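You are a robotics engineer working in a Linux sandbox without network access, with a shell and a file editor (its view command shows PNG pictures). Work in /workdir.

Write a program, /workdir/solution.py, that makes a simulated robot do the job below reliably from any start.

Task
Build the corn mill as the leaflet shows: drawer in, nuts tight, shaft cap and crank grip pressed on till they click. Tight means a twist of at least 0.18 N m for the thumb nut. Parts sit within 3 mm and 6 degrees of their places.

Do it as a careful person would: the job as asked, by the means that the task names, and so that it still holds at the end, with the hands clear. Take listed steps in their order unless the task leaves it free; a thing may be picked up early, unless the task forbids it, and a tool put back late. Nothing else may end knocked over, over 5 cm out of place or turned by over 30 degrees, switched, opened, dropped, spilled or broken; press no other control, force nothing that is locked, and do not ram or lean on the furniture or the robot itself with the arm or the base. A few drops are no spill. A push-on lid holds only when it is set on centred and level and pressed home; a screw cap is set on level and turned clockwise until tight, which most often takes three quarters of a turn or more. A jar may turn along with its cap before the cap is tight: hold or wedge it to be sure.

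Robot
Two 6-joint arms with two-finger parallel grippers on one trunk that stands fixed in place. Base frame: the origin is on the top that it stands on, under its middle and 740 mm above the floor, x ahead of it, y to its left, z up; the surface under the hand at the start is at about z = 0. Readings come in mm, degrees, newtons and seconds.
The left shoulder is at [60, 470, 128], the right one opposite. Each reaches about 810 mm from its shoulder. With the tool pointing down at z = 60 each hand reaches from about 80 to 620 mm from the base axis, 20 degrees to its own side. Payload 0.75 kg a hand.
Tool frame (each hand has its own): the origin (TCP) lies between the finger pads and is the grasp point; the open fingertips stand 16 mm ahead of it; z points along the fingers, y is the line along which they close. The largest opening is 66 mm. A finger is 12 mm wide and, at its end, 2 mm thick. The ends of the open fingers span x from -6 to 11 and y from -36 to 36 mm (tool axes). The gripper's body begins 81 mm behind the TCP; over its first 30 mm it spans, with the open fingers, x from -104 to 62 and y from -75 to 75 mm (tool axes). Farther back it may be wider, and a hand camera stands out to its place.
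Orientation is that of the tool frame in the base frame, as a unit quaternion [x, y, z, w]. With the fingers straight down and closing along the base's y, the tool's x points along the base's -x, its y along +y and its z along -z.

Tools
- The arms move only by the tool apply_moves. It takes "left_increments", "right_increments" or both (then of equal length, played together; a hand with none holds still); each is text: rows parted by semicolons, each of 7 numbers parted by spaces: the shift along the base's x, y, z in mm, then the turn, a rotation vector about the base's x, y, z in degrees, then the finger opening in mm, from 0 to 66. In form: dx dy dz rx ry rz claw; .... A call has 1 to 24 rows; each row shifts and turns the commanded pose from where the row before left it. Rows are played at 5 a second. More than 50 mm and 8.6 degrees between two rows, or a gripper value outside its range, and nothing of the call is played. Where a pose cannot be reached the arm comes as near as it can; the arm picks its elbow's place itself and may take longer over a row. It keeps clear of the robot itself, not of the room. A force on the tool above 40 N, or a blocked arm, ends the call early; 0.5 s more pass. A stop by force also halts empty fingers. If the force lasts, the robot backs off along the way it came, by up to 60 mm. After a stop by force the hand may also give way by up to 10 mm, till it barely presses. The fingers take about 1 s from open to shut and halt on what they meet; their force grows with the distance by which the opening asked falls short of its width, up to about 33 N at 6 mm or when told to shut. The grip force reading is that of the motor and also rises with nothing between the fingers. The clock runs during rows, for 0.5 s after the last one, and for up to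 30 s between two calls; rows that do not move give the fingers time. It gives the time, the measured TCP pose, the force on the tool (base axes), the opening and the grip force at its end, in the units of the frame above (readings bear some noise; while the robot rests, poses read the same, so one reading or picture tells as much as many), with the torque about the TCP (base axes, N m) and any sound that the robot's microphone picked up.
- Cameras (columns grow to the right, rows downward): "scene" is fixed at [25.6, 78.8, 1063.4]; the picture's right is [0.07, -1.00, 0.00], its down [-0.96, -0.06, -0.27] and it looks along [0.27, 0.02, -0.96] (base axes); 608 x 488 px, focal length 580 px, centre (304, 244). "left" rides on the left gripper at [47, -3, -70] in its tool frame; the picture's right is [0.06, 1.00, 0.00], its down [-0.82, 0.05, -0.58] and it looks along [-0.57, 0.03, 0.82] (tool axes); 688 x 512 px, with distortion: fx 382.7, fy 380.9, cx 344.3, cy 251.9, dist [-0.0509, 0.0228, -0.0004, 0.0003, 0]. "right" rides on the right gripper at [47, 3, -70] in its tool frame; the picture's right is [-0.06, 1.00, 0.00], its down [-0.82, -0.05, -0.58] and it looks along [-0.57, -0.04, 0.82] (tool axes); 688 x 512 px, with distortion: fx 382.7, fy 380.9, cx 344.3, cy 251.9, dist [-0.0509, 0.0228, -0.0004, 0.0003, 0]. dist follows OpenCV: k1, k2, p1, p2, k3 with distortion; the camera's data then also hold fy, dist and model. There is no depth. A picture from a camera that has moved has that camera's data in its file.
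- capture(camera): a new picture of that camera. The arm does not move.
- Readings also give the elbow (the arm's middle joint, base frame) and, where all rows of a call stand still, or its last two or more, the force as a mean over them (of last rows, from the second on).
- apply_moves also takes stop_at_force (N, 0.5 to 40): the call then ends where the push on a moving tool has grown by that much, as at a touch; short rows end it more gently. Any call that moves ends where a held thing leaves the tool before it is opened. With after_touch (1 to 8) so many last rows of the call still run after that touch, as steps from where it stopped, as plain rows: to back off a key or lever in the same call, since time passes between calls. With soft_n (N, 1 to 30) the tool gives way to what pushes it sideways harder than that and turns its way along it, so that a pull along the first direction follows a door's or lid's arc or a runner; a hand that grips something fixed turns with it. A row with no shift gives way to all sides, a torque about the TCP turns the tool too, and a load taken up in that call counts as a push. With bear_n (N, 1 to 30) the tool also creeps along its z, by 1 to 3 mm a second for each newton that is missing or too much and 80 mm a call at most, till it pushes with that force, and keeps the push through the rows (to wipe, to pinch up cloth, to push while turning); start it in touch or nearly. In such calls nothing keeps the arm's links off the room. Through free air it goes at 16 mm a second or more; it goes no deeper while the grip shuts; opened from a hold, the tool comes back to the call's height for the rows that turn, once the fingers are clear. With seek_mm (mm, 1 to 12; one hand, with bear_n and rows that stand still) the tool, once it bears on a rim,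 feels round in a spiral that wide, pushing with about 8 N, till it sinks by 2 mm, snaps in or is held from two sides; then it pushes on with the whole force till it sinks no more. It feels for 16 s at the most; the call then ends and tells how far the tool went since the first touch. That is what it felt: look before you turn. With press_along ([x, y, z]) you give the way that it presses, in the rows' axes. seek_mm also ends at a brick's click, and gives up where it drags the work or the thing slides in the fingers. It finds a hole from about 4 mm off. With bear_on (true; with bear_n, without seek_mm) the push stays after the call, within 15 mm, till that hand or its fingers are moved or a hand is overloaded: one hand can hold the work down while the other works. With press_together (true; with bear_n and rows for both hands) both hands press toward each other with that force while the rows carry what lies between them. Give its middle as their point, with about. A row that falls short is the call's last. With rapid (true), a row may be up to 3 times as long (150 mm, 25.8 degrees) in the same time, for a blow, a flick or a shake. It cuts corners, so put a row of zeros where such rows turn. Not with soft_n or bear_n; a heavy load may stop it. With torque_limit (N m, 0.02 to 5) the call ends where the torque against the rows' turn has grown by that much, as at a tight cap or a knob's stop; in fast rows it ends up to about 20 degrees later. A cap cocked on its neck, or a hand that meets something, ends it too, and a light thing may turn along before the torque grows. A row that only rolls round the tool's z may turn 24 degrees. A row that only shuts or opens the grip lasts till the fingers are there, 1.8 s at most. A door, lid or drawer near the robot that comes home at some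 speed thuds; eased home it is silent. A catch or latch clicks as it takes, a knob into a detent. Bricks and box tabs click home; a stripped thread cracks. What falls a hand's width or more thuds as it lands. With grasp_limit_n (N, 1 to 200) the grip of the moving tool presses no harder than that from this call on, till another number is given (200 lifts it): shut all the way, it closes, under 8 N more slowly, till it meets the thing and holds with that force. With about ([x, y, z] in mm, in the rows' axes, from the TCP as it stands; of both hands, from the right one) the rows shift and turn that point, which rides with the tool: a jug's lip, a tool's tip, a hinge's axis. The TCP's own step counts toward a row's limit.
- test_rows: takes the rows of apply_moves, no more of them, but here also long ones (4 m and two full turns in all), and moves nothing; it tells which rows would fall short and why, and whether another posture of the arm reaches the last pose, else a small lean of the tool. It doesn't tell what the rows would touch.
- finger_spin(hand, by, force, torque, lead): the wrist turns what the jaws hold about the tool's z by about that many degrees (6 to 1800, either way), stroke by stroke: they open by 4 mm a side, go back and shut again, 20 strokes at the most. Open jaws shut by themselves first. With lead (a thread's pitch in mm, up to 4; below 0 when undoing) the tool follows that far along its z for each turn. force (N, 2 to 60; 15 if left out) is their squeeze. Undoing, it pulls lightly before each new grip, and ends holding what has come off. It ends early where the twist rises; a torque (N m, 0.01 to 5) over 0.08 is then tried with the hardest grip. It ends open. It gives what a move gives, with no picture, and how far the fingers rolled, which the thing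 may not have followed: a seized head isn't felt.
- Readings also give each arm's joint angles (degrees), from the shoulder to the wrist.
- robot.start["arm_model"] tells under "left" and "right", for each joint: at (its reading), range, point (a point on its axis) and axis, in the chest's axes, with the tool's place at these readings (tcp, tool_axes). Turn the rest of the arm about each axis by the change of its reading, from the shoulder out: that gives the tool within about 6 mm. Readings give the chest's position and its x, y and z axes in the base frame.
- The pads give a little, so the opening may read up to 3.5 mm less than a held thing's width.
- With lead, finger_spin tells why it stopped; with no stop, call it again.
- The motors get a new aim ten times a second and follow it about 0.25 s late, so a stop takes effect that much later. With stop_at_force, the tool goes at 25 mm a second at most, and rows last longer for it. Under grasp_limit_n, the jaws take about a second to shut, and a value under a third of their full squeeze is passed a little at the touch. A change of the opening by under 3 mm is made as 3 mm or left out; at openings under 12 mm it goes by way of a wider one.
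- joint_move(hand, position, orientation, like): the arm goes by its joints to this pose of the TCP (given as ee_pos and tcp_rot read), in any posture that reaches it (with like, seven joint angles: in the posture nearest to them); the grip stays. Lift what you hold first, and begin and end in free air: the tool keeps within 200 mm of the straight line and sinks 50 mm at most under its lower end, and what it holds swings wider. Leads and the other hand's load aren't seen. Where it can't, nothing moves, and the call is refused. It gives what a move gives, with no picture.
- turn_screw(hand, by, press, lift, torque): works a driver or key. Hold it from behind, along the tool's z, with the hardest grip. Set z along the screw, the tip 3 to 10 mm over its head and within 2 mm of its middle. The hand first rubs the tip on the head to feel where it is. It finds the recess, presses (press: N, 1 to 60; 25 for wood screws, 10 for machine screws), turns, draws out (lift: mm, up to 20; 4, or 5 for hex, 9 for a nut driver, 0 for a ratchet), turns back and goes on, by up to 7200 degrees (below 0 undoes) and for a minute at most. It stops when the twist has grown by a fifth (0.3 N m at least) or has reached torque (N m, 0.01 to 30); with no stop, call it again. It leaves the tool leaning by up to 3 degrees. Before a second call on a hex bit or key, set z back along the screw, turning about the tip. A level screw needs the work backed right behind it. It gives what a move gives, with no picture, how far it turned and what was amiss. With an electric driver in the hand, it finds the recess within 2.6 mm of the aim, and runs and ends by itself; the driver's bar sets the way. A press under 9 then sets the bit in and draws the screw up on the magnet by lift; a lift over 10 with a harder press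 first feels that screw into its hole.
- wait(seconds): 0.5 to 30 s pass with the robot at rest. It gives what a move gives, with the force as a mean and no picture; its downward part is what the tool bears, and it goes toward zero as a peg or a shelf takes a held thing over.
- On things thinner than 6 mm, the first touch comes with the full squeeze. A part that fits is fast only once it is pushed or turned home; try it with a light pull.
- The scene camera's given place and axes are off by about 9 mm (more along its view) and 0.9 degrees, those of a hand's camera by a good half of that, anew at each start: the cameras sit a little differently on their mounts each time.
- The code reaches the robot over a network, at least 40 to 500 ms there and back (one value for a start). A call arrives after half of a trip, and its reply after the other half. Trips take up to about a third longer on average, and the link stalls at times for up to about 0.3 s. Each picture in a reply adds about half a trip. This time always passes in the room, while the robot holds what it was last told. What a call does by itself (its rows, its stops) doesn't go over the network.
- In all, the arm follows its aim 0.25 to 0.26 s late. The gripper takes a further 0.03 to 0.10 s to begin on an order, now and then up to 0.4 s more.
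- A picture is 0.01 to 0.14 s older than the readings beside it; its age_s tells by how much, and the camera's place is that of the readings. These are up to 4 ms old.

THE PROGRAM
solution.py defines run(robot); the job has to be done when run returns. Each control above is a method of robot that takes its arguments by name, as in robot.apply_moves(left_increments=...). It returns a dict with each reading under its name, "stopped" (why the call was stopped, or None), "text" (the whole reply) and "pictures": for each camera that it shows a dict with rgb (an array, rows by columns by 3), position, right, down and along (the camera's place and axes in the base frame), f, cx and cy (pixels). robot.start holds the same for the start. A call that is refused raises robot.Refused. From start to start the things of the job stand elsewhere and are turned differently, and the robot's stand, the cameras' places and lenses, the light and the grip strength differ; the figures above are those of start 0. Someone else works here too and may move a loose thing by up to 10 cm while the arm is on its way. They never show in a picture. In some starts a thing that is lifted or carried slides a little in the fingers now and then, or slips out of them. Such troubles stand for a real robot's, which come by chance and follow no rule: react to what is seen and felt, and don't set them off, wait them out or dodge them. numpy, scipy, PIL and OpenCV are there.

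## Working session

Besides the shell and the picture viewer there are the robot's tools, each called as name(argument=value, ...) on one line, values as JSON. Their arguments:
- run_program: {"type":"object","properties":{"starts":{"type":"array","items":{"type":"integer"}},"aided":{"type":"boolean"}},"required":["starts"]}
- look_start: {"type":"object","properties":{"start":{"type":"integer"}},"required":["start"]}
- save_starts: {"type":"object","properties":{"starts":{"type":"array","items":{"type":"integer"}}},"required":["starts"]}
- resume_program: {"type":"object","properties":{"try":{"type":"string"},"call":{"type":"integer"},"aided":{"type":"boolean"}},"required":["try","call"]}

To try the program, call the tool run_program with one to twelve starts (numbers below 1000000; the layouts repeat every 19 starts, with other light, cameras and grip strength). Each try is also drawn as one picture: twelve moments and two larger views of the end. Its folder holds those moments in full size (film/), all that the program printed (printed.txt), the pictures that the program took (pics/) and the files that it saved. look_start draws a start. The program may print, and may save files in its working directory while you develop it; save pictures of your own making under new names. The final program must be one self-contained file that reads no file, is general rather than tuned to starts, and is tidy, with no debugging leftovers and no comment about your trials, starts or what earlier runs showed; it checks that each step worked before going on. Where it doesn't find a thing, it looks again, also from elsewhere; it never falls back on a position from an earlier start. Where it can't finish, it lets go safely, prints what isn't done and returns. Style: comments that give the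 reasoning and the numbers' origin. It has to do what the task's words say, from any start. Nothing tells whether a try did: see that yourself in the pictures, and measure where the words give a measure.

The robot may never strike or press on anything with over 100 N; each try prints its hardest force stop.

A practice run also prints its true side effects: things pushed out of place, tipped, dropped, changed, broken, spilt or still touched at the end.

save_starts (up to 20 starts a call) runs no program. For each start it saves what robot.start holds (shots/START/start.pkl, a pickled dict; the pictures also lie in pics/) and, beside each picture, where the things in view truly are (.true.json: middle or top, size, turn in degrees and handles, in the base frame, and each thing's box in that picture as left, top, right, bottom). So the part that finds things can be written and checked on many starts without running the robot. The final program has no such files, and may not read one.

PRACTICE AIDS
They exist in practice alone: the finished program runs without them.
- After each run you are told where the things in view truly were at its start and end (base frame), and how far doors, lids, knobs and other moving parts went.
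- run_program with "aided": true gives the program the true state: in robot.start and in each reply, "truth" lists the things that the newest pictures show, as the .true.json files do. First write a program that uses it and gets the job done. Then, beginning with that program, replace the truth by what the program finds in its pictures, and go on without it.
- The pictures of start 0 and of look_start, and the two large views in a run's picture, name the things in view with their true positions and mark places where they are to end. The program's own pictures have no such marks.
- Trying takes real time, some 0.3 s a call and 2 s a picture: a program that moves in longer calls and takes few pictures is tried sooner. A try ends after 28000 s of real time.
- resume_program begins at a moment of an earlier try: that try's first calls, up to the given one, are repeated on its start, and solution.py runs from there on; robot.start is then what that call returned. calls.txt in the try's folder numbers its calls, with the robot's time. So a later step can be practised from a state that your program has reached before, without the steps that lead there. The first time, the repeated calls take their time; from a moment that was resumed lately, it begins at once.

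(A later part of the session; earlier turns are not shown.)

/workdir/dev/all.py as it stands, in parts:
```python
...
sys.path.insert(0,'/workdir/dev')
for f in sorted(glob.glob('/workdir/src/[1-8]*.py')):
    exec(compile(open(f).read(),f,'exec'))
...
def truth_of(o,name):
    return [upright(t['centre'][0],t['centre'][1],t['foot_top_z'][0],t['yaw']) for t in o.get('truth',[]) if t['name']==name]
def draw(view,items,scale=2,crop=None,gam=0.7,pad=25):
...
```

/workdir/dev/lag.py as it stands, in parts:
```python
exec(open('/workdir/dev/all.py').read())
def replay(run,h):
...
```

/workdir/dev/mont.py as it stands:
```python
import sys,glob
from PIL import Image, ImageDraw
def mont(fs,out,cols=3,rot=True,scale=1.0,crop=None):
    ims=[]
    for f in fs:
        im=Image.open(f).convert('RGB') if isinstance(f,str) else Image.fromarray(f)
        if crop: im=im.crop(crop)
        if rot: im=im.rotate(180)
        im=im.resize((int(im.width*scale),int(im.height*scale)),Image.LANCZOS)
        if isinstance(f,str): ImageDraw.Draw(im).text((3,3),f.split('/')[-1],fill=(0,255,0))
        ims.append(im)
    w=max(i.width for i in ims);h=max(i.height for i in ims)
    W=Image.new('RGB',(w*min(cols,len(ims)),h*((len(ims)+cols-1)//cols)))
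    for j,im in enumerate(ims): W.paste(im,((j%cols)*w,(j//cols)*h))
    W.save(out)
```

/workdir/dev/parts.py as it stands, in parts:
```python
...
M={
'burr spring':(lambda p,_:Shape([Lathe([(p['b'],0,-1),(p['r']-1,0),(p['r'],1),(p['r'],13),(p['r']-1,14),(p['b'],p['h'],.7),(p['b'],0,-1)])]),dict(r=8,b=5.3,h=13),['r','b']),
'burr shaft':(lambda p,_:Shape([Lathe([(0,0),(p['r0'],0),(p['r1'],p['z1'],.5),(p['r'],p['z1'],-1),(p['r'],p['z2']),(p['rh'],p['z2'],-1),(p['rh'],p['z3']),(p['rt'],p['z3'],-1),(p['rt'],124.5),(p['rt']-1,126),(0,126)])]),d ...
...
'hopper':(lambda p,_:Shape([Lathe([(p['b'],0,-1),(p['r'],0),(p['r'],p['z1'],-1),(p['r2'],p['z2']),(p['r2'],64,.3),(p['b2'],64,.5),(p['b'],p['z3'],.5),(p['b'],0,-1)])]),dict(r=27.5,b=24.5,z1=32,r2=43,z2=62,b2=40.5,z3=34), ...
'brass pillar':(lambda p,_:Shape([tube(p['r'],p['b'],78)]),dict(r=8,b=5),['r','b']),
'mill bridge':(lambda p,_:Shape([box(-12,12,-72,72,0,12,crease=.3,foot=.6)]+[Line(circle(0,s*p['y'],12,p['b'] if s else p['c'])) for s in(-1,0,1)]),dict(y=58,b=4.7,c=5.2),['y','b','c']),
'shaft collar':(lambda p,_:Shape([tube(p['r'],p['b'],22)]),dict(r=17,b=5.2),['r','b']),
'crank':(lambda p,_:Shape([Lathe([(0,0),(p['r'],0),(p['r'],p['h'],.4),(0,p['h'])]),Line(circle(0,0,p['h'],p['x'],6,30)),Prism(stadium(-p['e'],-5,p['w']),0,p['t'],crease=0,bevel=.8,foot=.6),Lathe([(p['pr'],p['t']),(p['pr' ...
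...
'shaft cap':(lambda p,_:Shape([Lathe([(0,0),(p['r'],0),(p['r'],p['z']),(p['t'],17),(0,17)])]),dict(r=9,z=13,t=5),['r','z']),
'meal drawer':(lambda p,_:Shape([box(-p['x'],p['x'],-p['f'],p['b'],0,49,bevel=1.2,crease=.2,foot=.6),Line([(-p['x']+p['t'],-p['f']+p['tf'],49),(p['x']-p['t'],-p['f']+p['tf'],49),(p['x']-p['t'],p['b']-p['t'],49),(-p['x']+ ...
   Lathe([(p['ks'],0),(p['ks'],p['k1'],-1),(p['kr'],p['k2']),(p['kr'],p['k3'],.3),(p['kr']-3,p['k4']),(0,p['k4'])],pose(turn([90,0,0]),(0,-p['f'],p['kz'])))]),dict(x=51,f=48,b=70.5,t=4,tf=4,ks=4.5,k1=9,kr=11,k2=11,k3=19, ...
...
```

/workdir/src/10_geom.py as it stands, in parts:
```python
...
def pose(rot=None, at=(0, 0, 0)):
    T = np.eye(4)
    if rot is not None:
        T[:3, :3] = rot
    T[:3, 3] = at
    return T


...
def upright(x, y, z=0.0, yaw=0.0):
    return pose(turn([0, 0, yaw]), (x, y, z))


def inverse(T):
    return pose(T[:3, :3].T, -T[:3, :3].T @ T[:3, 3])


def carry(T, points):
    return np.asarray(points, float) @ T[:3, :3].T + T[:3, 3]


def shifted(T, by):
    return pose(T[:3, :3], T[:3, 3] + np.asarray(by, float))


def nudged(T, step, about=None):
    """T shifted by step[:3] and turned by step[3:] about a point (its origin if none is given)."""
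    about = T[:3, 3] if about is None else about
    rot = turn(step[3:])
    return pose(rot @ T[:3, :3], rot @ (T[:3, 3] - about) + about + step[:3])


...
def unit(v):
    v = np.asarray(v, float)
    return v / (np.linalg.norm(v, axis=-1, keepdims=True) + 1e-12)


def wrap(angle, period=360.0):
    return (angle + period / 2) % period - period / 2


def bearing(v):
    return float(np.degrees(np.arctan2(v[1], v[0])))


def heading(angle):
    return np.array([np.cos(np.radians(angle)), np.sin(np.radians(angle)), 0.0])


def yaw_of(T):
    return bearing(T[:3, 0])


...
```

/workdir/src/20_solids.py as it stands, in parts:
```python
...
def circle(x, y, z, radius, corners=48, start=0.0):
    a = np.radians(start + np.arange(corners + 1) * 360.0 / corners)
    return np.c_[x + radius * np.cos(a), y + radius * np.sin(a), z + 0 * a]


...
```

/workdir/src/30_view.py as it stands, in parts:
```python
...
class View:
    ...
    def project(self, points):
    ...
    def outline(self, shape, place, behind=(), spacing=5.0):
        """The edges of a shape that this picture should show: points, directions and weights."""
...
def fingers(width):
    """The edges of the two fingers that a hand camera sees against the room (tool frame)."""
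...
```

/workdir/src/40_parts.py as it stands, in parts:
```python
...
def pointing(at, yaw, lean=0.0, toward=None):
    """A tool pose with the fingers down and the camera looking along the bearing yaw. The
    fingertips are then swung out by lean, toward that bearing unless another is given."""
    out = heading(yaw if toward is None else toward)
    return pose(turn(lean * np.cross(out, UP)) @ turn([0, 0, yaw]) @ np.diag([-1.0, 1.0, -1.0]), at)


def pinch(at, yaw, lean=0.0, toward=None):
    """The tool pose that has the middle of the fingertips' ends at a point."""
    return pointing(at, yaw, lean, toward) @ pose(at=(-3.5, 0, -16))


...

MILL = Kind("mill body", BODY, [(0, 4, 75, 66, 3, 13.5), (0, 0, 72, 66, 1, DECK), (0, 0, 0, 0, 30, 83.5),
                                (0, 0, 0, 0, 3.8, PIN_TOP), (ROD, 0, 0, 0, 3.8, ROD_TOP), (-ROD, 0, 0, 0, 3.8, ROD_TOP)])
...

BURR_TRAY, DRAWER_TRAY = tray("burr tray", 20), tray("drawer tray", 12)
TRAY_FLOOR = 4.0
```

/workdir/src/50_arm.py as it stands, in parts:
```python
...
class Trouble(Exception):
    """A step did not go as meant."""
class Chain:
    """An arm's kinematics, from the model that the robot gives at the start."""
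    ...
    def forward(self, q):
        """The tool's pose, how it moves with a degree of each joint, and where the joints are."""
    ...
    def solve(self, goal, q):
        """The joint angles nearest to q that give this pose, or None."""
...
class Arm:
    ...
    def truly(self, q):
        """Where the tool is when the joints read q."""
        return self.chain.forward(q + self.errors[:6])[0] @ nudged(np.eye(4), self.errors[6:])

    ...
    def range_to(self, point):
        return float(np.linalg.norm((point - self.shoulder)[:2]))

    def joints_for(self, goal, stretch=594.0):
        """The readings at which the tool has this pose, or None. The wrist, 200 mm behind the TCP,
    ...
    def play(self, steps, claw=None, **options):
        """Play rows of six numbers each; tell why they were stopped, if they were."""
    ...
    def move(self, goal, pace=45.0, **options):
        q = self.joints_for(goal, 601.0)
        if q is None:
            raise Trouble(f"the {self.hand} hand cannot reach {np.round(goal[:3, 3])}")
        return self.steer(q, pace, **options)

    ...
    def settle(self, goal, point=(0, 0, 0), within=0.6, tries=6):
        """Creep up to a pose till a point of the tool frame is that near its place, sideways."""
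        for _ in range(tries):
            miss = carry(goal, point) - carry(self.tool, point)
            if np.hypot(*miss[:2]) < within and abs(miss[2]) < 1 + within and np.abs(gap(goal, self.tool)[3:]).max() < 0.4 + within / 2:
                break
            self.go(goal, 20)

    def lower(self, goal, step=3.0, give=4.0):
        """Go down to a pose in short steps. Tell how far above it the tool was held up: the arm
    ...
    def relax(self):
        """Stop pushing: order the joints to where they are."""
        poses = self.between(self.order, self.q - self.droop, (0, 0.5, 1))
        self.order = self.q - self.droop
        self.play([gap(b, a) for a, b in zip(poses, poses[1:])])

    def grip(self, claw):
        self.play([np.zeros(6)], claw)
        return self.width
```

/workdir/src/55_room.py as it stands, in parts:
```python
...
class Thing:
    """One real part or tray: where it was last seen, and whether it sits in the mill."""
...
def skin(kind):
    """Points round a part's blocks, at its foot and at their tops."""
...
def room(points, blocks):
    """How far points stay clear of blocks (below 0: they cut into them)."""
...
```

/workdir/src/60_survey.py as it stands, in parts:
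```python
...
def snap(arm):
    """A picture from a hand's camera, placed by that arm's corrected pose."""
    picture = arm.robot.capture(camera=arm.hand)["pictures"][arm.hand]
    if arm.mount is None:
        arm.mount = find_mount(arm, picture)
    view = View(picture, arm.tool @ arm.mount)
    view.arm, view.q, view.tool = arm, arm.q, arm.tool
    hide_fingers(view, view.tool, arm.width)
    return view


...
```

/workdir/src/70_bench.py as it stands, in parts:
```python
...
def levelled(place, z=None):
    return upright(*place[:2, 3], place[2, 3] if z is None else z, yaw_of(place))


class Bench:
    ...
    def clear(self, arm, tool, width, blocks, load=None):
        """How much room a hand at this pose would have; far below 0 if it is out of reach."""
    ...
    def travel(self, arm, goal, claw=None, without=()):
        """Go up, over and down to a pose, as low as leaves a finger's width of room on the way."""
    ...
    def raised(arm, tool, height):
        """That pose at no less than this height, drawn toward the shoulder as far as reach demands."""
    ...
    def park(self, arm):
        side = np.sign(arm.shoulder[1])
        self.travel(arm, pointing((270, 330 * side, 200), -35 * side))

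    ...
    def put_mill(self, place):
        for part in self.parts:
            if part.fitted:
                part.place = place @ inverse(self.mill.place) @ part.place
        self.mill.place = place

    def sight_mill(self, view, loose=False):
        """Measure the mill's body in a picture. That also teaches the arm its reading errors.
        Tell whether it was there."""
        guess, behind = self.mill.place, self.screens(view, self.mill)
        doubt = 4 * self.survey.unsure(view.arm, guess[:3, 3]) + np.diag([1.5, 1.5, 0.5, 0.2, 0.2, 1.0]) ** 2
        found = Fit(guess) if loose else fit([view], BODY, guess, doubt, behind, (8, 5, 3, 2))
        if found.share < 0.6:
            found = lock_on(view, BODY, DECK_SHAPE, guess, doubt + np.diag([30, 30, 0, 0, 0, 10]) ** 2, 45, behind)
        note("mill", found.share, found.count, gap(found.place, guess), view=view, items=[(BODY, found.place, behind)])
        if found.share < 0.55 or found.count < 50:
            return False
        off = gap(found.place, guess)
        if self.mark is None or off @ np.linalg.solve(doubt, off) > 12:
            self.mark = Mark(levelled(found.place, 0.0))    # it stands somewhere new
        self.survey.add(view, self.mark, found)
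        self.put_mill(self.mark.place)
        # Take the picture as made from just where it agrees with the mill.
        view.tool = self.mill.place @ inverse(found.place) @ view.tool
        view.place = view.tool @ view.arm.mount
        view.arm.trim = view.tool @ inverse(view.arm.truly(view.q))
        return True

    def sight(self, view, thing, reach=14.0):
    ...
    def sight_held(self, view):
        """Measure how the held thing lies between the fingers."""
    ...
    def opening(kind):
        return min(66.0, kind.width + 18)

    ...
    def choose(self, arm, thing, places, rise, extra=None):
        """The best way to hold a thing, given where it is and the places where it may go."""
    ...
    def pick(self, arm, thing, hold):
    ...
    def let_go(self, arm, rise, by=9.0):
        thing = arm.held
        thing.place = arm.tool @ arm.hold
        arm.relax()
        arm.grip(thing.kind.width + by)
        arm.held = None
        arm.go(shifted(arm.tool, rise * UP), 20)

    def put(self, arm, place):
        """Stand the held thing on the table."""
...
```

```bash
cd /workdir; python3 - <<'E'
s=open('/workdir/src/70_bench.py').read()
s=s.replace('''        # Take the picture as made from just where it agrees with the mill.
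        view.tool = self.mill.place @ inverse(found.place) @ view.tool
        view.place = view.tool @ view.arm.mount
        view.arm.trim = view.tool @ inverse(view.arm.truly(view.q))
        return True
''','''        # The picture moves with the arm's corrected pose. For aiming, the mill is taken just as
        # this picture shows it, which leaves out the arm's play.
        view.mill = view.arm.tool @ inverse(view.tool) @ found.place
        view.tool, view.place = view.arm.tool, view.arm.tool @ view.arm.mount
        return True
''')
open('/workdir/src/70_bench.py','w').write(s)
E
cat > src/80_job.py <<'E'


# ---------------------------------------------------------------------------------------- the job

class Job(Bench):
    def __init__(self, robot):
        super().__init__(robot)
        self.parts = [Thing(kind) for kind in (DRAWER, SPRING, SHAFT, RING, HOPPER, PILLAR, PILLAR, BRIDGE,
                                               NUT, NUT, COLLAR, CRANK, GRIP, CAP)]

    def part(self, kind, fitted=False):
        return next(p for p in self.parts if p.kind is kind and p.fitted == fitted)

    def view_of(self, arm, point, side=0.0, far=290.0):
        """A pose from which the hand's camera shows a point clear of the fingers."""
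        out = bearing(point - arm.shoulder)
        for back in (0, 15, 30, 45):
            for lean in (0, 12, 24):
                tool = pointing(point + far * UP * 0.7 - (0.3 * far + back + 3.5 * lean) * heading(out + side), out + side, lean)
                if self.clear(arm, tool, arm.width, self.blocks()) > 15:
                    return tool
        return None

    def study_mill(self, arm, sides, loose=False):
        seen = 0
        for side in sides:
            tool = self.view_of(arm, self.mill.at + 60 * UP, side)
            if tool is not None:
                self.travel(arm, tool, 66)
                seen += self.sight_mill(snap(arm), loose and not seen)
        return seen

    # The body

    def stand_for_mill(self, with_lane):
        """Where the body should stand: near the left shoulder, so that the hand can work on it
        from straight above, and at first with a free lane in front of its opening."""
        arm, now = self.left, self.mill.place
        blocks = self.blocks(self.mill)
        foot = skin(MILL)
        foot = foot[foot[:, 2] == 0][::3]
        lane = np.array([(x, y, 5) for x in (-60, -30, 0, 30, 60) for y in range(-215, -64, 25)])
        options = []
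        for x in range(110, 440, 10):
            for y in range(-30, 330, 10):
                place = shifted(now, (x - now[0, 3], y - now[1, 3], 0))
                reach = arm.range_to(place[:3, 3])
                options.append((3 * max(0, reach - 365) + 3 * max(0, 300 - reach) + 0.5 * np.linalg.norm(gap(place, now)[:3]), place))
        options.append((3 * max(0, arm.range_to(now[:3, 3]) - 385), now))
        for _, place in sorted(options, key=lambda o: o[0]):
            if with_lane and (room(carry(place, lane), self.blocks(self.mill, self.part(DRAWER))) < (0 if place is now else 15)
                              or not 220 < arm.range_to(carry(place, (0, -200, 0))) < 545):
                continue
            way = [shifted(now, s * gap(place, now)[:3]) for s in np.linspace(0, 1, 12)]
            space = [room(carry(T, foot) - 50 * UP, blocks) for T in way]
            if place is now or (space[-1] > 22 and min(space) > min(space[0] - 1, 14)):
                return place
        raise Trouble("there is no free place for the mill")

    def slide_mill(self, goal):
        """The body weighs some 2.5 kg, too much to lift, so it is drawn over the table by its pin,
        or by a rod where the pin is out of reach. The hand stands upright and closes along the
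        pull: so the pads cannot slip off, and they keep the body from tipping."""
        arm, mill = self.left, self.mill
        way = (goal[:3, 3] - mill.at) * (1, 1, 0)
        options = []
        for x in (0, ROD, -ROD):
            for askew in range(-30, 31, 10):
                for side in (-90, 90):
                    for lean in (0, 8, 16):
                        tool = pinch(carry(mill.place, (x, 0, 90 + lean / 3)), bearing(way) + side + askew, lean)
                        tall = mill.blocks()[[k for k, at in ((4, ROD), (5, -ROD)) if at != x]]
                        if self.clear(arm, tool, 26, np.vstack([tall, self.blocks(mill)])) > 2.5:
                            options.append((abs(x) + abs(askew) + 3 * lean + abs(arm.joints_for(tool)[5]) / 10, x, tool))
        if not options:
            raise Trouble("the mill's body is out of reach")
        _, x, tool = min(options, key=lambda o: o[0])
        way = way * min(1.0, 90 / np.linalg.norm(way)) if x else way
        in_mill = inverse(mill.place) @ tool
        self.travel(arm, self.raised(arm, tool, 215), 26)
        self.sight_mill(snap(arm))
        tool = mill.place @ in_mill
        for rise in (60, 35, 12):
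            arm.go(self.raised(arm, tool, tool[2, 3] + rise), 20)
        arm.settle(tool, (0, 0, 16), 1.5, 3)
        if not 4 < arm.grip(0) < 13:
            arm.grip(26)
            arm.go(self.raised(arm, tool, 215), 20)
            raise Trouble("the fingers did not close on the mill's pin")
        lead, along = np.array([0, 0, 5.0]), unit(way)
        for _ in range(30):
            gone = arm.tool[:3, 3] - tool[:3, 3]
            left = (way - gone) @ along
            if left < 6 or arm.width < 3:
                break
            # The order runs ahead of the hand. It draws up by some 8 N, which eases the friction.
            aim = tool[:3, 3] + along * (gone @ along + min(left, 24))
            stopped = arm.move(pose(tool[:3, :3], aim + lead), 8, learn=False)
            miss = (aim - arm.tool[:3, 3]) * (1, 1, 0)
            lead = lead + np.clip(0.6 * miss, -8, 8) * (not stopped)
            lead[2] = np.clip(lead[2] + 0.4 * (arm.force[2] + 10), 0, 16)
            note("pull", stopped, left, lead, arm.force, arm.width)
        moved = (arm.tool[:3, 3] - tool[:3, 3]) * (1, 1, 0)
        arm.go(pose(tool[:3, :3], tool[:3, 3] + moved), 10, learn=False)
        arm.relax()
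        arm.grip(30)
        self.put_mill(shifted(mill.place, moved))
        self.mark = None
        arm.go(shifted(arm.tool, 50 * UP), 20)
        arm.go(self.raised(arm, arm.tool, 225), 30)
        if not self.study_mill(arm, (0,), True):
            raise Trouble("the mill is not seen after sliding it")

    def place_mill(self, with_lane):
        for _ in range(5):
            goal = self.stand_for_mill(with_lane)
            note("stand", goal[:2, 3], self.mill.at)
            if np.linalg.norm(gap(goal, self.mill.place)[:3]) < 12:
                return
            self.slide_mill(goal)

    # The drawer

    def fit_drawer(self):
        arm, drawer = self.left, self.part(DRAWER)

        def out(by, up=0.0):
            return self.mill.place @ pose(at=(0, -17 - by, 13.5 + up))

        hold, _ = self.choose(arm, drawer, [out(130, 2)], 40)
        self.pick(arm, drawer, hold)
        self.sight_held(snap(arm))
        self.travel(arm, out(132, 40) @ inverse(arm.hold))
        view = snap(arm)
        self.sight_mill(view)
        self.sight_held(view)
        rear = carry(arm.hold, (0, 70, 0))
        arm.go(out(130, 2) @ inverse(arm.hold), 15)
        for by in (126, 120, 114, 106, 90, 70, 50, 34):
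            goal = out(by, 2 if by > 100 else 1) @ inverse(arm.hold)
            if by > 119:
                arm.settle(goal, rear, 0.7, 5)
            else:
                arm.go(goal, 12)
            note("drawer", by, gap(arm.tool, goal), arm.force)
        self.let_go(arm, 50, 10)
        tool = pinch(carry(self.mill.place, (0, -150, 30)), yaw_of(self.mill.place) + 90)
        self.travel(arm, tool, 0)
        for y in (-125, -110, -100, -94, -90):
            goal = shifted(tool, self.mill.place[:3, 1] * (y + 150))
            arm.go(goal, 8, learn=False)
            note("push", y, gap(arm.tool, goal), arm.force)
        arm.go(shifted(tool, 20 * UP), 20)
        drawer.place, drawer.fitted = out(0), True

    # Parts from the right tray

    def hand_over(self, thing):
        """The right hand stands a part on the table where the left hand can take it."""
        arm, blocks = self.right, self.blocks(thing)
        spots = []
        for x in range(100, 340, 10):
            for y in range(-90, 100, 10):
                at = np.array([x, y, 0.0])
                space = room(at[None] - 50 * UP, blocks)
                if space > 35:
                    spots.append((max(a.range_to(at) for a in (self.left, self.right)) + max(0, 200 - np.linalg.norm(at - self.mill.at))
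                                  + max(0, 150 - np.linalg.norm(at)) + max(0, 60 - space), at))
        at = min(spots, key=lambda s: s[0])[1]
        places = [upright(*at, yaw) for yaw in range(0, 360, 15)]
        places = [T for T in places if room(carry(T, skin(thing.kind)), blocks) > 15]
        self.park(self.left)
        hold, place = self.choose(arm, thing, places, 35)
        self.pick(arm, thing, hold)
        self.put(arm, place)
        self.park(arm)

    # Parts that go on from above

    def stack(self, kind, seat, gates, facing=None):
        arm, thing = self.left, self.part(kind)
        if arm.range_to(thing.at) > 560:
            self.hand_over(thing)
        places = [self.mill.place @ seat @ upright(0, 0, 0, yaw) for yaw in np.arange(0, 360, kind.period)]
        inward = self.mill.at - places[0][:3, 3]

        def outward(tool):
            return abs(wrap(bearing(-tool[:3, 0]) - bearing(inward))) / 8 if np.hypot(*inward[:2]) > 20 else 0

        thing.fitted = False
        hold, place = self.choose(arm, thing, places, gates[0] + 10, outward)
        seat = inverse(self.mill.place) @ place
        self.pick(arm, thing, hold)
        self.travel(arm, shifted(self.mill.place @ seat, (gates[0] + 10) * UP) @ inverse(arm.hold))
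        for gate in gates:
            view = snap(arm)
            self.sight_mill(view)
            self.sight_held(view)
            goal = getattr(view, "mill", self.mill.place) @ seat @ inverse(arm.hold)
            foot = arm.hold[:3, 3]
            arm.settle(shifted(goal, (gate + 3) * UP), foot, 0.6, 7)
            note("over", gap(arm.tool, shifted(goal, (gate + 3) * UP)))
            left = arm.lower(shifted(goal, max(gate - 3, 0) * UP), 2.5)
            note("gate", gate, left, gap(arm.tool, goal), arm.force)
        if arm.tool[2, 3] - goal[2, 3] > 14:
            arm.go(shifted(goal, 8 * UP), 10)
        left = arm.lower(goal, 3)
        note("seat", left, gap(arm.tool, goal), arm.force)
        view = snap(arm)
        self.sight_held(view)
        note("seated at", gap(inverse(self.mill.place) @ view.tool @ arm.hold, seat))
        self.let_go(arm, 25)
        thing.place, thing.fitted = self.mill.place @ seat, True
        snap(arm)
E
cat > dev/devlib.py <<'E'
import sys,glob,pickle,json,time,os,io,traceback
sys.path.insert(0,'/workdir/dev')
NOTES=[]; CTX={}
def fmt(x):
    if isinstance(x,np.ndarray): return '['+' '.join(f'{v:.1f}' for v in x.ravel())+']'
    if isinstance(x,(float,np.floating)): return f'{x:.2f}'
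    return str(x)[:110]
def note(*a,view=None,items=None):
    rb=CTX.get('robot'); n=(len(rb.L)-1+rb.base) if rb else 0
    line=f'{n} '+' '.join(fmt(x) for x in a)
    if view is not None and rb:
        os.makedirs('dbg',exist_ok=True); k=len(NOTES); NOTES.append(1)
        cv2.imwrite(f'dbg/{n:04d}_{k:03d}_{str(a[0]).replace(" ","_")}.jpg',draw(view,[(i[0],i[1],(0,255,0),i[2]) for i in items],2,gam=.75)[:,:,::-1],[1,88])
    if rb:
        with open('notes.txt','a') as f: f.write(line+'\n')
    else: print(line)
for f in sorted(glob.glob(os.environ.get('SRC','/workdir/src')+'/[1-8]*.py')):
    exec(compile(open(f).read(),f,'exec'))
from mont import mont
np.set_printoptions(precision=2,suppress=True,linewidth=200)
class Log:
    def __init__(s,robot,base=0):
        s.r=robot; s.L=[('start',{},robot.start)]; s.start=robot.start; s.Refused=robot.Refused; s.base=base; CTX['robot']=s
    def __getattr__(s,n):
        def f(**k):
            o=getattr(s.r,n)(**k); s.L.append((n,k,o)); return o
        return f
    def save(s):
        for n,k,o in s.L:
            for p in o.get('pictures',{}).values(): p['rgb']=cv2.imencode('.png',np.asarray(p['rgb']))[1]
        pickle.dump(s.L,open('log.pkl','wb'))
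def load(run):
    L=pickle.load(open(glob.glob(f'/workdir/runs/{run}*/log.pkl')[0],'rb'))
    for n,k,o in L:
        for p in o.get('pictures',{}).values():
            if p['rgb'].ndim<3: p['rgb']=cv2.imdecode(p['rgb'],1)
    return L
KINDS={k.name:k for k in list(globals().values()) if isinstance(k,Kind)}
class P(pickle.Pickler):
    def persistent_id(s,o): return o.name if isinstance(o,Kind) else 'robot' if isinstance(o,Log) else None
def keep(job,name):
    rb=CTX['robot']; n=len(rb.L)-1+rb.base
    with open(f'state_{n}.pkl','wb') as f: P(f).dump(job)
    note('== STATE',name,n,'t',job.left.reply['time_s'])
def restore(path,robot):
    class U(pickle.Unpickler):
        def persistent_load(s,i): return robot if i=='robot' else KINDS[i]
    return U(open(path,'rb')).load()
NAMES={'mill body':'mill body','drawer':'meal drawer','spring':'burr spring','pillar':'brass pillar','bridge':'mill bridge','collar':'shaft collar','burr tray':'mill burr tray','drawer tray':'mill drawer tray'}
FIX={'mill body':pose(at=(0,-3,0)),'crank':upright(0,39,0,-90),'bridge':upright(0,0,0,90),'burr tray':upright(0,0,0,90),'drawer tray':upright(0,0,0,90)}
def truth_of(things,name):
    return [upright(t['centre'][0],t['centre'][1],t['foot_top_z'][0],t['yaw'])@FIX.get(name,np.eye(4)) for t in things if t['name']==NAMES.get(name,name)]
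def layout_truth(start):
    B=truth_of(start['truth'],'mill body')[0]
    for s in range(19):
        T=max((json.load(open(f))['things'] for f in glob.glob(f'/workdir/shots/{s}/pics/*.true.json')),key=len)
        if np.abs(gap(truth_of(T,'mill body')[0],B)).max()<3: return T
def fill_from_truth(job,start):
    T=layout_truth(start); used={}
    for t in [job.mill,job.trays[0]]+job.parts:
        k=used[t.kind.name]=used.get(t.kind.name,-1)+1; t.place=truth_of(T,t.kind.name)[k]
    job.trays[1].place=levelled(job.part(BRIDGE).place@pose(at=(-50,70,0)),0)
def tell(job,robot,names=None):
    o=robot.capture(camera='scene'); T=o.get('truth',[]); B=truth_of(T,'mill body')
    for t in T:
        if B and t['name']!='mill body' and np.hypot(*(np.array(t['centre'])-B[0][:3,3])[:2])<110 and (not names or NAMES.get(names,names)==t['name']):
            note('TRUE',t['name'],carry(inverse(B[0]),t['centre']),t['foot_top_z'],'yaw',wrap(t['yaw']-yaw_of(B[0])),'tilt',t['tilt'])
def draw(view,items,scale=2,crop=None,gam=0.7,pad=25):
    im=(255*(view.rgb/255)**gam).astype('uint8')
    im=cv2.resize(im,None,fx=scale,fy=scale,interpolation=cv2.INTER_CUBIC); allp=[]
    for it in items:
        sh,pl=it[:2]; col=it[2] if len(it)>2 else (0,255,0)
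        p,r,w=view.outline(sh,pl,it[3] if len(it)>3 else (),4.0)
        px=view.project(carry(pl,p)); allp.append(px)
        for q in (px+.5)*scale-.5: cv2.circle(im,tuple(np.rint(q*16).astype(int)),12,col,-1,cv2.LINE_AA,4)
    if crop=='auto':
        a=np.vstack(allp)
        if len(a)==0: return im
        lo=np.maximum(a.min(0)-pad,0).astype(int); hi=(a.max(0)+pad).astype(int); crop=(lo[0],lo[1],hi[0],hi[1])
    if crop: im=im[int(crop[1]*scale):int(crop[3]*scale),int(crop[0]*scale):int(crop[2]*scale)]
    return np.ascontiguousarray(im)
def tiles(ims,out,size=440,cols=4):
    o=[]
    for im in ims:
        s=size/max(im.shape[:2]); o.append(cv2.resize(im,None,fx=s,fy=s,interpolation=cv2.INTER_AREA if s<1 else cv2.INTER_CUBIC))
    mont(o,out,cols=cols,rot=False)
E
cat > dev/fake.py <<'E'
"""kinematic stand-in for the robot: catches coding errors and checks the planners, no vision"""
import sys; sys.path.insert(0,'/workdir/dev')
import devlib; from devlib import *
class Fake:
    Refused=RuntimeError
    def __init__(s,n):
        s.start=pickle.load(open(f'/workdir/shots/{n}/start.pkl','rb')); s.o=dict(s.start); s.t=0; s.calls=0; s.pics=0
        s.start['truth']=max((json.load(open(f))['things'] for f in glob.glob(f'/workdir/shots/{n}/pics/*.true.json')),key=len)
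        s.ch={h:Chain(s.start,h) for h in('left','right')}; s.q={h:np.array(s.start[h+'_joint angles'])[JOINTS] for h in s.ch}; s.want=lambda h:7.6
    def apply_moves(s,**k):
        for h in s.ch:
            if h+'_increments' not in k: continue
            T=s.ch[h].forward(s.q[h])[0]
            for r in k[h+'_increments'].split(';'):
                r=np.array(r.split(),float); assert np.linalg.norm(r[:3])<=50 and np.linalg.norm(r[3:6])<=8.6,r
                T=nudged(T,r[:6]); q=s.ch[h].solve(T,s.q[h]); assert q is not None,('unreachable row',h,T[:3,3])
                assert np.all(q>s.ch[h].range[:,0]) and np.all(q<s.ch[h].range[:,1]),('range',q); s.q[h]=q; s.t+=.2
            s.o=dict(s.o); s.o[h+'_ee_pos']=T[:3,3].copy(); s.o[h+'_tcp_rot']=Rotation.from_matrix(T[:3,:3]).as_quat(); s.o[h+'_joint angles']=np.insert(s.q[h],2,0)
            s.o[h+'_grip_width']=r[6] if r[6]>0 else s.want(h); s.t+=.8; s.calls+=1; s.o['time_s']=s.t
        return s.o
def blind(n):
    rb=Fake(n); job=Job(rb); fill_from_truth(job,rb.start)
    class V: pass
    def snap(arm):
        v=V(); v.arm=arm; v.tool=arm.tool; v.mill=job.mill.place; rb.pics+=1; return v
    devlib.snap=snap; job.sight_mill=lambda *a:True; job.sight_held=lambda *a:None
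    def sight(v,t,*a): rb.want=lambda h:t.kind.width; return True
    job.sight=sight
    sl=job.slide_mill
    def slide(g): rb.want=lambda h:7.6; sl(g)
    job.slide_mill=slide
    for a in (job.left,job.right): a.band=a.band*0
    return rb,job
E
cat > dev/steps.py <<'E'
from devlib import *
def steps(job):
    def start():
        job.park(job.right); job.study_mill(job.left,(0,45,-45),True); job.place_mill(True)
    def mill2():
        job.place_mill(False); job.park(job.left); job.study_mill(job.right,(0,35,-35),True); job.park(job.right)
    P=lambda x,z,yaw=0: upright(x,0,z,yaw)
    return [('mill',start),('drawer',job.fit_drawer),('mill2',mill2),
      ('spring',lambda:job.stack(SPRING,P(0,73),[31])),
      ('burr shaft',lambda:job.stack(SHAFT,P(0,87),[17])),
      ('ring burr',lambda:job.stack(RING,P(0,86),[127,30])),
      ('hopper',lambda:job.stack(HOPPER,P(0,83.5),[130,33])),
      ('pillar',lambda:job.stack(PILLAR,P(ROD,DECK),[108.5])),
      ('pillar',lambda:job.stack(PILLAR,P(-ROD,DECK),[108.5])),
      ('bridge',lambda:job.stack(BRIDGE,P(0,153.5),[59.5,30.5])),
      ('thumb nut',lambda:job.stack(NUT,P(ROD,180),[4])),
      ('thumb nut',lambda:job.stack(NUT,P(-ROD,180),[4])),
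      ('collar',lambda:job.stack(COLLAR,P(0,165.5),[47.5])),
      ('crank',lambda:job.stack(CRANK,P(0,187.5,-30),[25.5])),
      ('crank grip',lambda:job.stack(GRIP,P(0,196,-30)@pose(at=(79.5,0,0)),[15.5])),
      ('shaft cap',lambda:job.stack(CAP,P(0,203.5),[9.5]))]
E
cat > /tmp/blind.py <<'E'
import sys; sys.path.insert(0,'/workdir/dev')
from fake import *; from steps import steps
devlib.note=lambda *a,**k: (a[0]=='stand') and print(fmt(a[1]),end=' ')
for n in map(int,sys.argv[1:]):
    rb,job=blind(n); t=time.time(); print(n,end=' ')
    try:
        for name,f in steps(job): f()
    except Exception as e: print(name,repr(e)[:150],traceback.format_exc().splitlines()[-4][-60:] if not isinstance(e,Trouble) else '',end=' ')
    print('t',round(rb.t),'calls',rb.calls,'pics',rb.pics,'cpu',round(time.time()-t))
E
python3 /tmp/blind.py 2 4
```

```text
2 [250.0 160.0] [250.0 160.0] [250.0 160.0] spring Trouble('the left hand finds no way to take the spring')  t 137 calls 73 pics 12 cpu 3
4 [140.0 60.0] [140.0 60.0] [140.0 60.0] [140.0 60.0] spring Trouble('the left hand finds no way to take the spring')  t 178 calls 93 pics 14 cpu 4
```

```bash
cd /workdir; ls -la . src dev; wc -l src/*.py dev/*.py
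```

```text
.:
total 40
drwxr-xr-x  8 agent agent 4096 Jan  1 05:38 .
drwxr-xr-x 22 root  root  4096 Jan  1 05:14 ..
drwxr-xr-x  3 agent agent 4096 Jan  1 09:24 dev
drwxr-xr-x  2 agent agent 4096 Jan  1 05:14 pics
drwxr-xr-x 16 agent agent 4096 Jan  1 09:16 runs
drwxr-xr-x 21 agent agent 4096 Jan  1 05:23 shots
-rw-r--r--  1 agent agent 1582 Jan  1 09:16 solution.py
drwxr-xr-x  2 agent agent 4096 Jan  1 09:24 src
drwxr-xr-x  3 agent agent 4096 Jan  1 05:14 start0

dev:
total 72
drwxr-xr-x 3 agent agent 4096 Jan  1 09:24 .
drwxr-xr-x 8 agent agent 4096 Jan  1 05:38 ..
drwxr-xr-x 2 agent agent 4096 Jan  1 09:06 __pycache__
-rw-r--r-- 1 agent agent 1762 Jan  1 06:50 all.py
-rw-r--r-- 1 agent agent 1900 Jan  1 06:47 body.py
-rw-r--r-- 1 agent agent 1643 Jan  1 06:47 body2.py
-rw-r--r-- 1 agent agent 4848 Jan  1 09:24 devlib.py
-rw-r--r-- 1 agent agent 1984 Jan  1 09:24 fake.py
-rw-r--r-- 1 agent agent 1880 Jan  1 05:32 h.py
-rw-r--r-- 1 agent agent 1820 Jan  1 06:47 kfit.py
-rw-r--r-- 1 agent agent 1283 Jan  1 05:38 kin.py
-rw-r--r-- 1 agent agent  958 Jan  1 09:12 lag.py
-rw-r--r-- 1 agent agent 5211 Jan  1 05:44 lib.py
-rw-r--r-- 1 agent agent  699 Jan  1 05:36 mont.py
-rw-r--r-- 1 agent agent 3843 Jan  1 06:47 parts.py
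-rw-r--r-- 1 agent agent 1207 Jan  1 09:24 steps.py

src:
total 92
drwxr-xr-x 2 agent agent  4096 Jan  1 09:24 .
drwxr-xr-x 8 agent agent  4096 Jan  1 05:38 ..
-rw-r--r-- 1 agent agent  2055 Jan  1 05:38 10_geom.py
-rw-r--r-- 1 agent agent  7718 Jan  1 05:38 20_solids.py
-rw-r--r-- 1 agent agent 10480 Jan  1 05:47 30_view.py
-rw-r--r-- 1 agent agent  6303 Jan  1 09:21 40_parts.py
-rw-r--r-- 1 agent agent  9368 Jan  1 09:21 50_arm.py
-rw-r--r-- 1 agent agent  3185 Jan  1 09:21 55_room.py
-rw-r--r-- 1 agent agent  5236 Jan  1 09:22 60_survey.py
-rw-r--r-- 1 agent agent 12637 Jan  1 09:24 70_bench.py
-rw-r--r-- 1 agent agent 10314 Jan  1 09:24 80_job.py
   84 src/10_geom.py
  160 src/20_solids.py
  192 src/30_view.py
  103 src/40_parts.py
  187 src/50_arm.py
   70 src/55_room.py
  108 src/60_survey.py
  250 src/70_bench.py
  214 src/80_job.py
   35 dev/all.py
   30 dev/body.py
   27 dev/body2.py
   86 dev/devlib.py
   33 dev/fake.py
   36 dev/h.py
   26 dev/kfit.py
   28 dev/kin.py
   20 dev/lag.py
   91 dev/lib.py
   15 dev/mont.py
   37 dev/parts.py
   21 dev/steps.py
 1853 total
```

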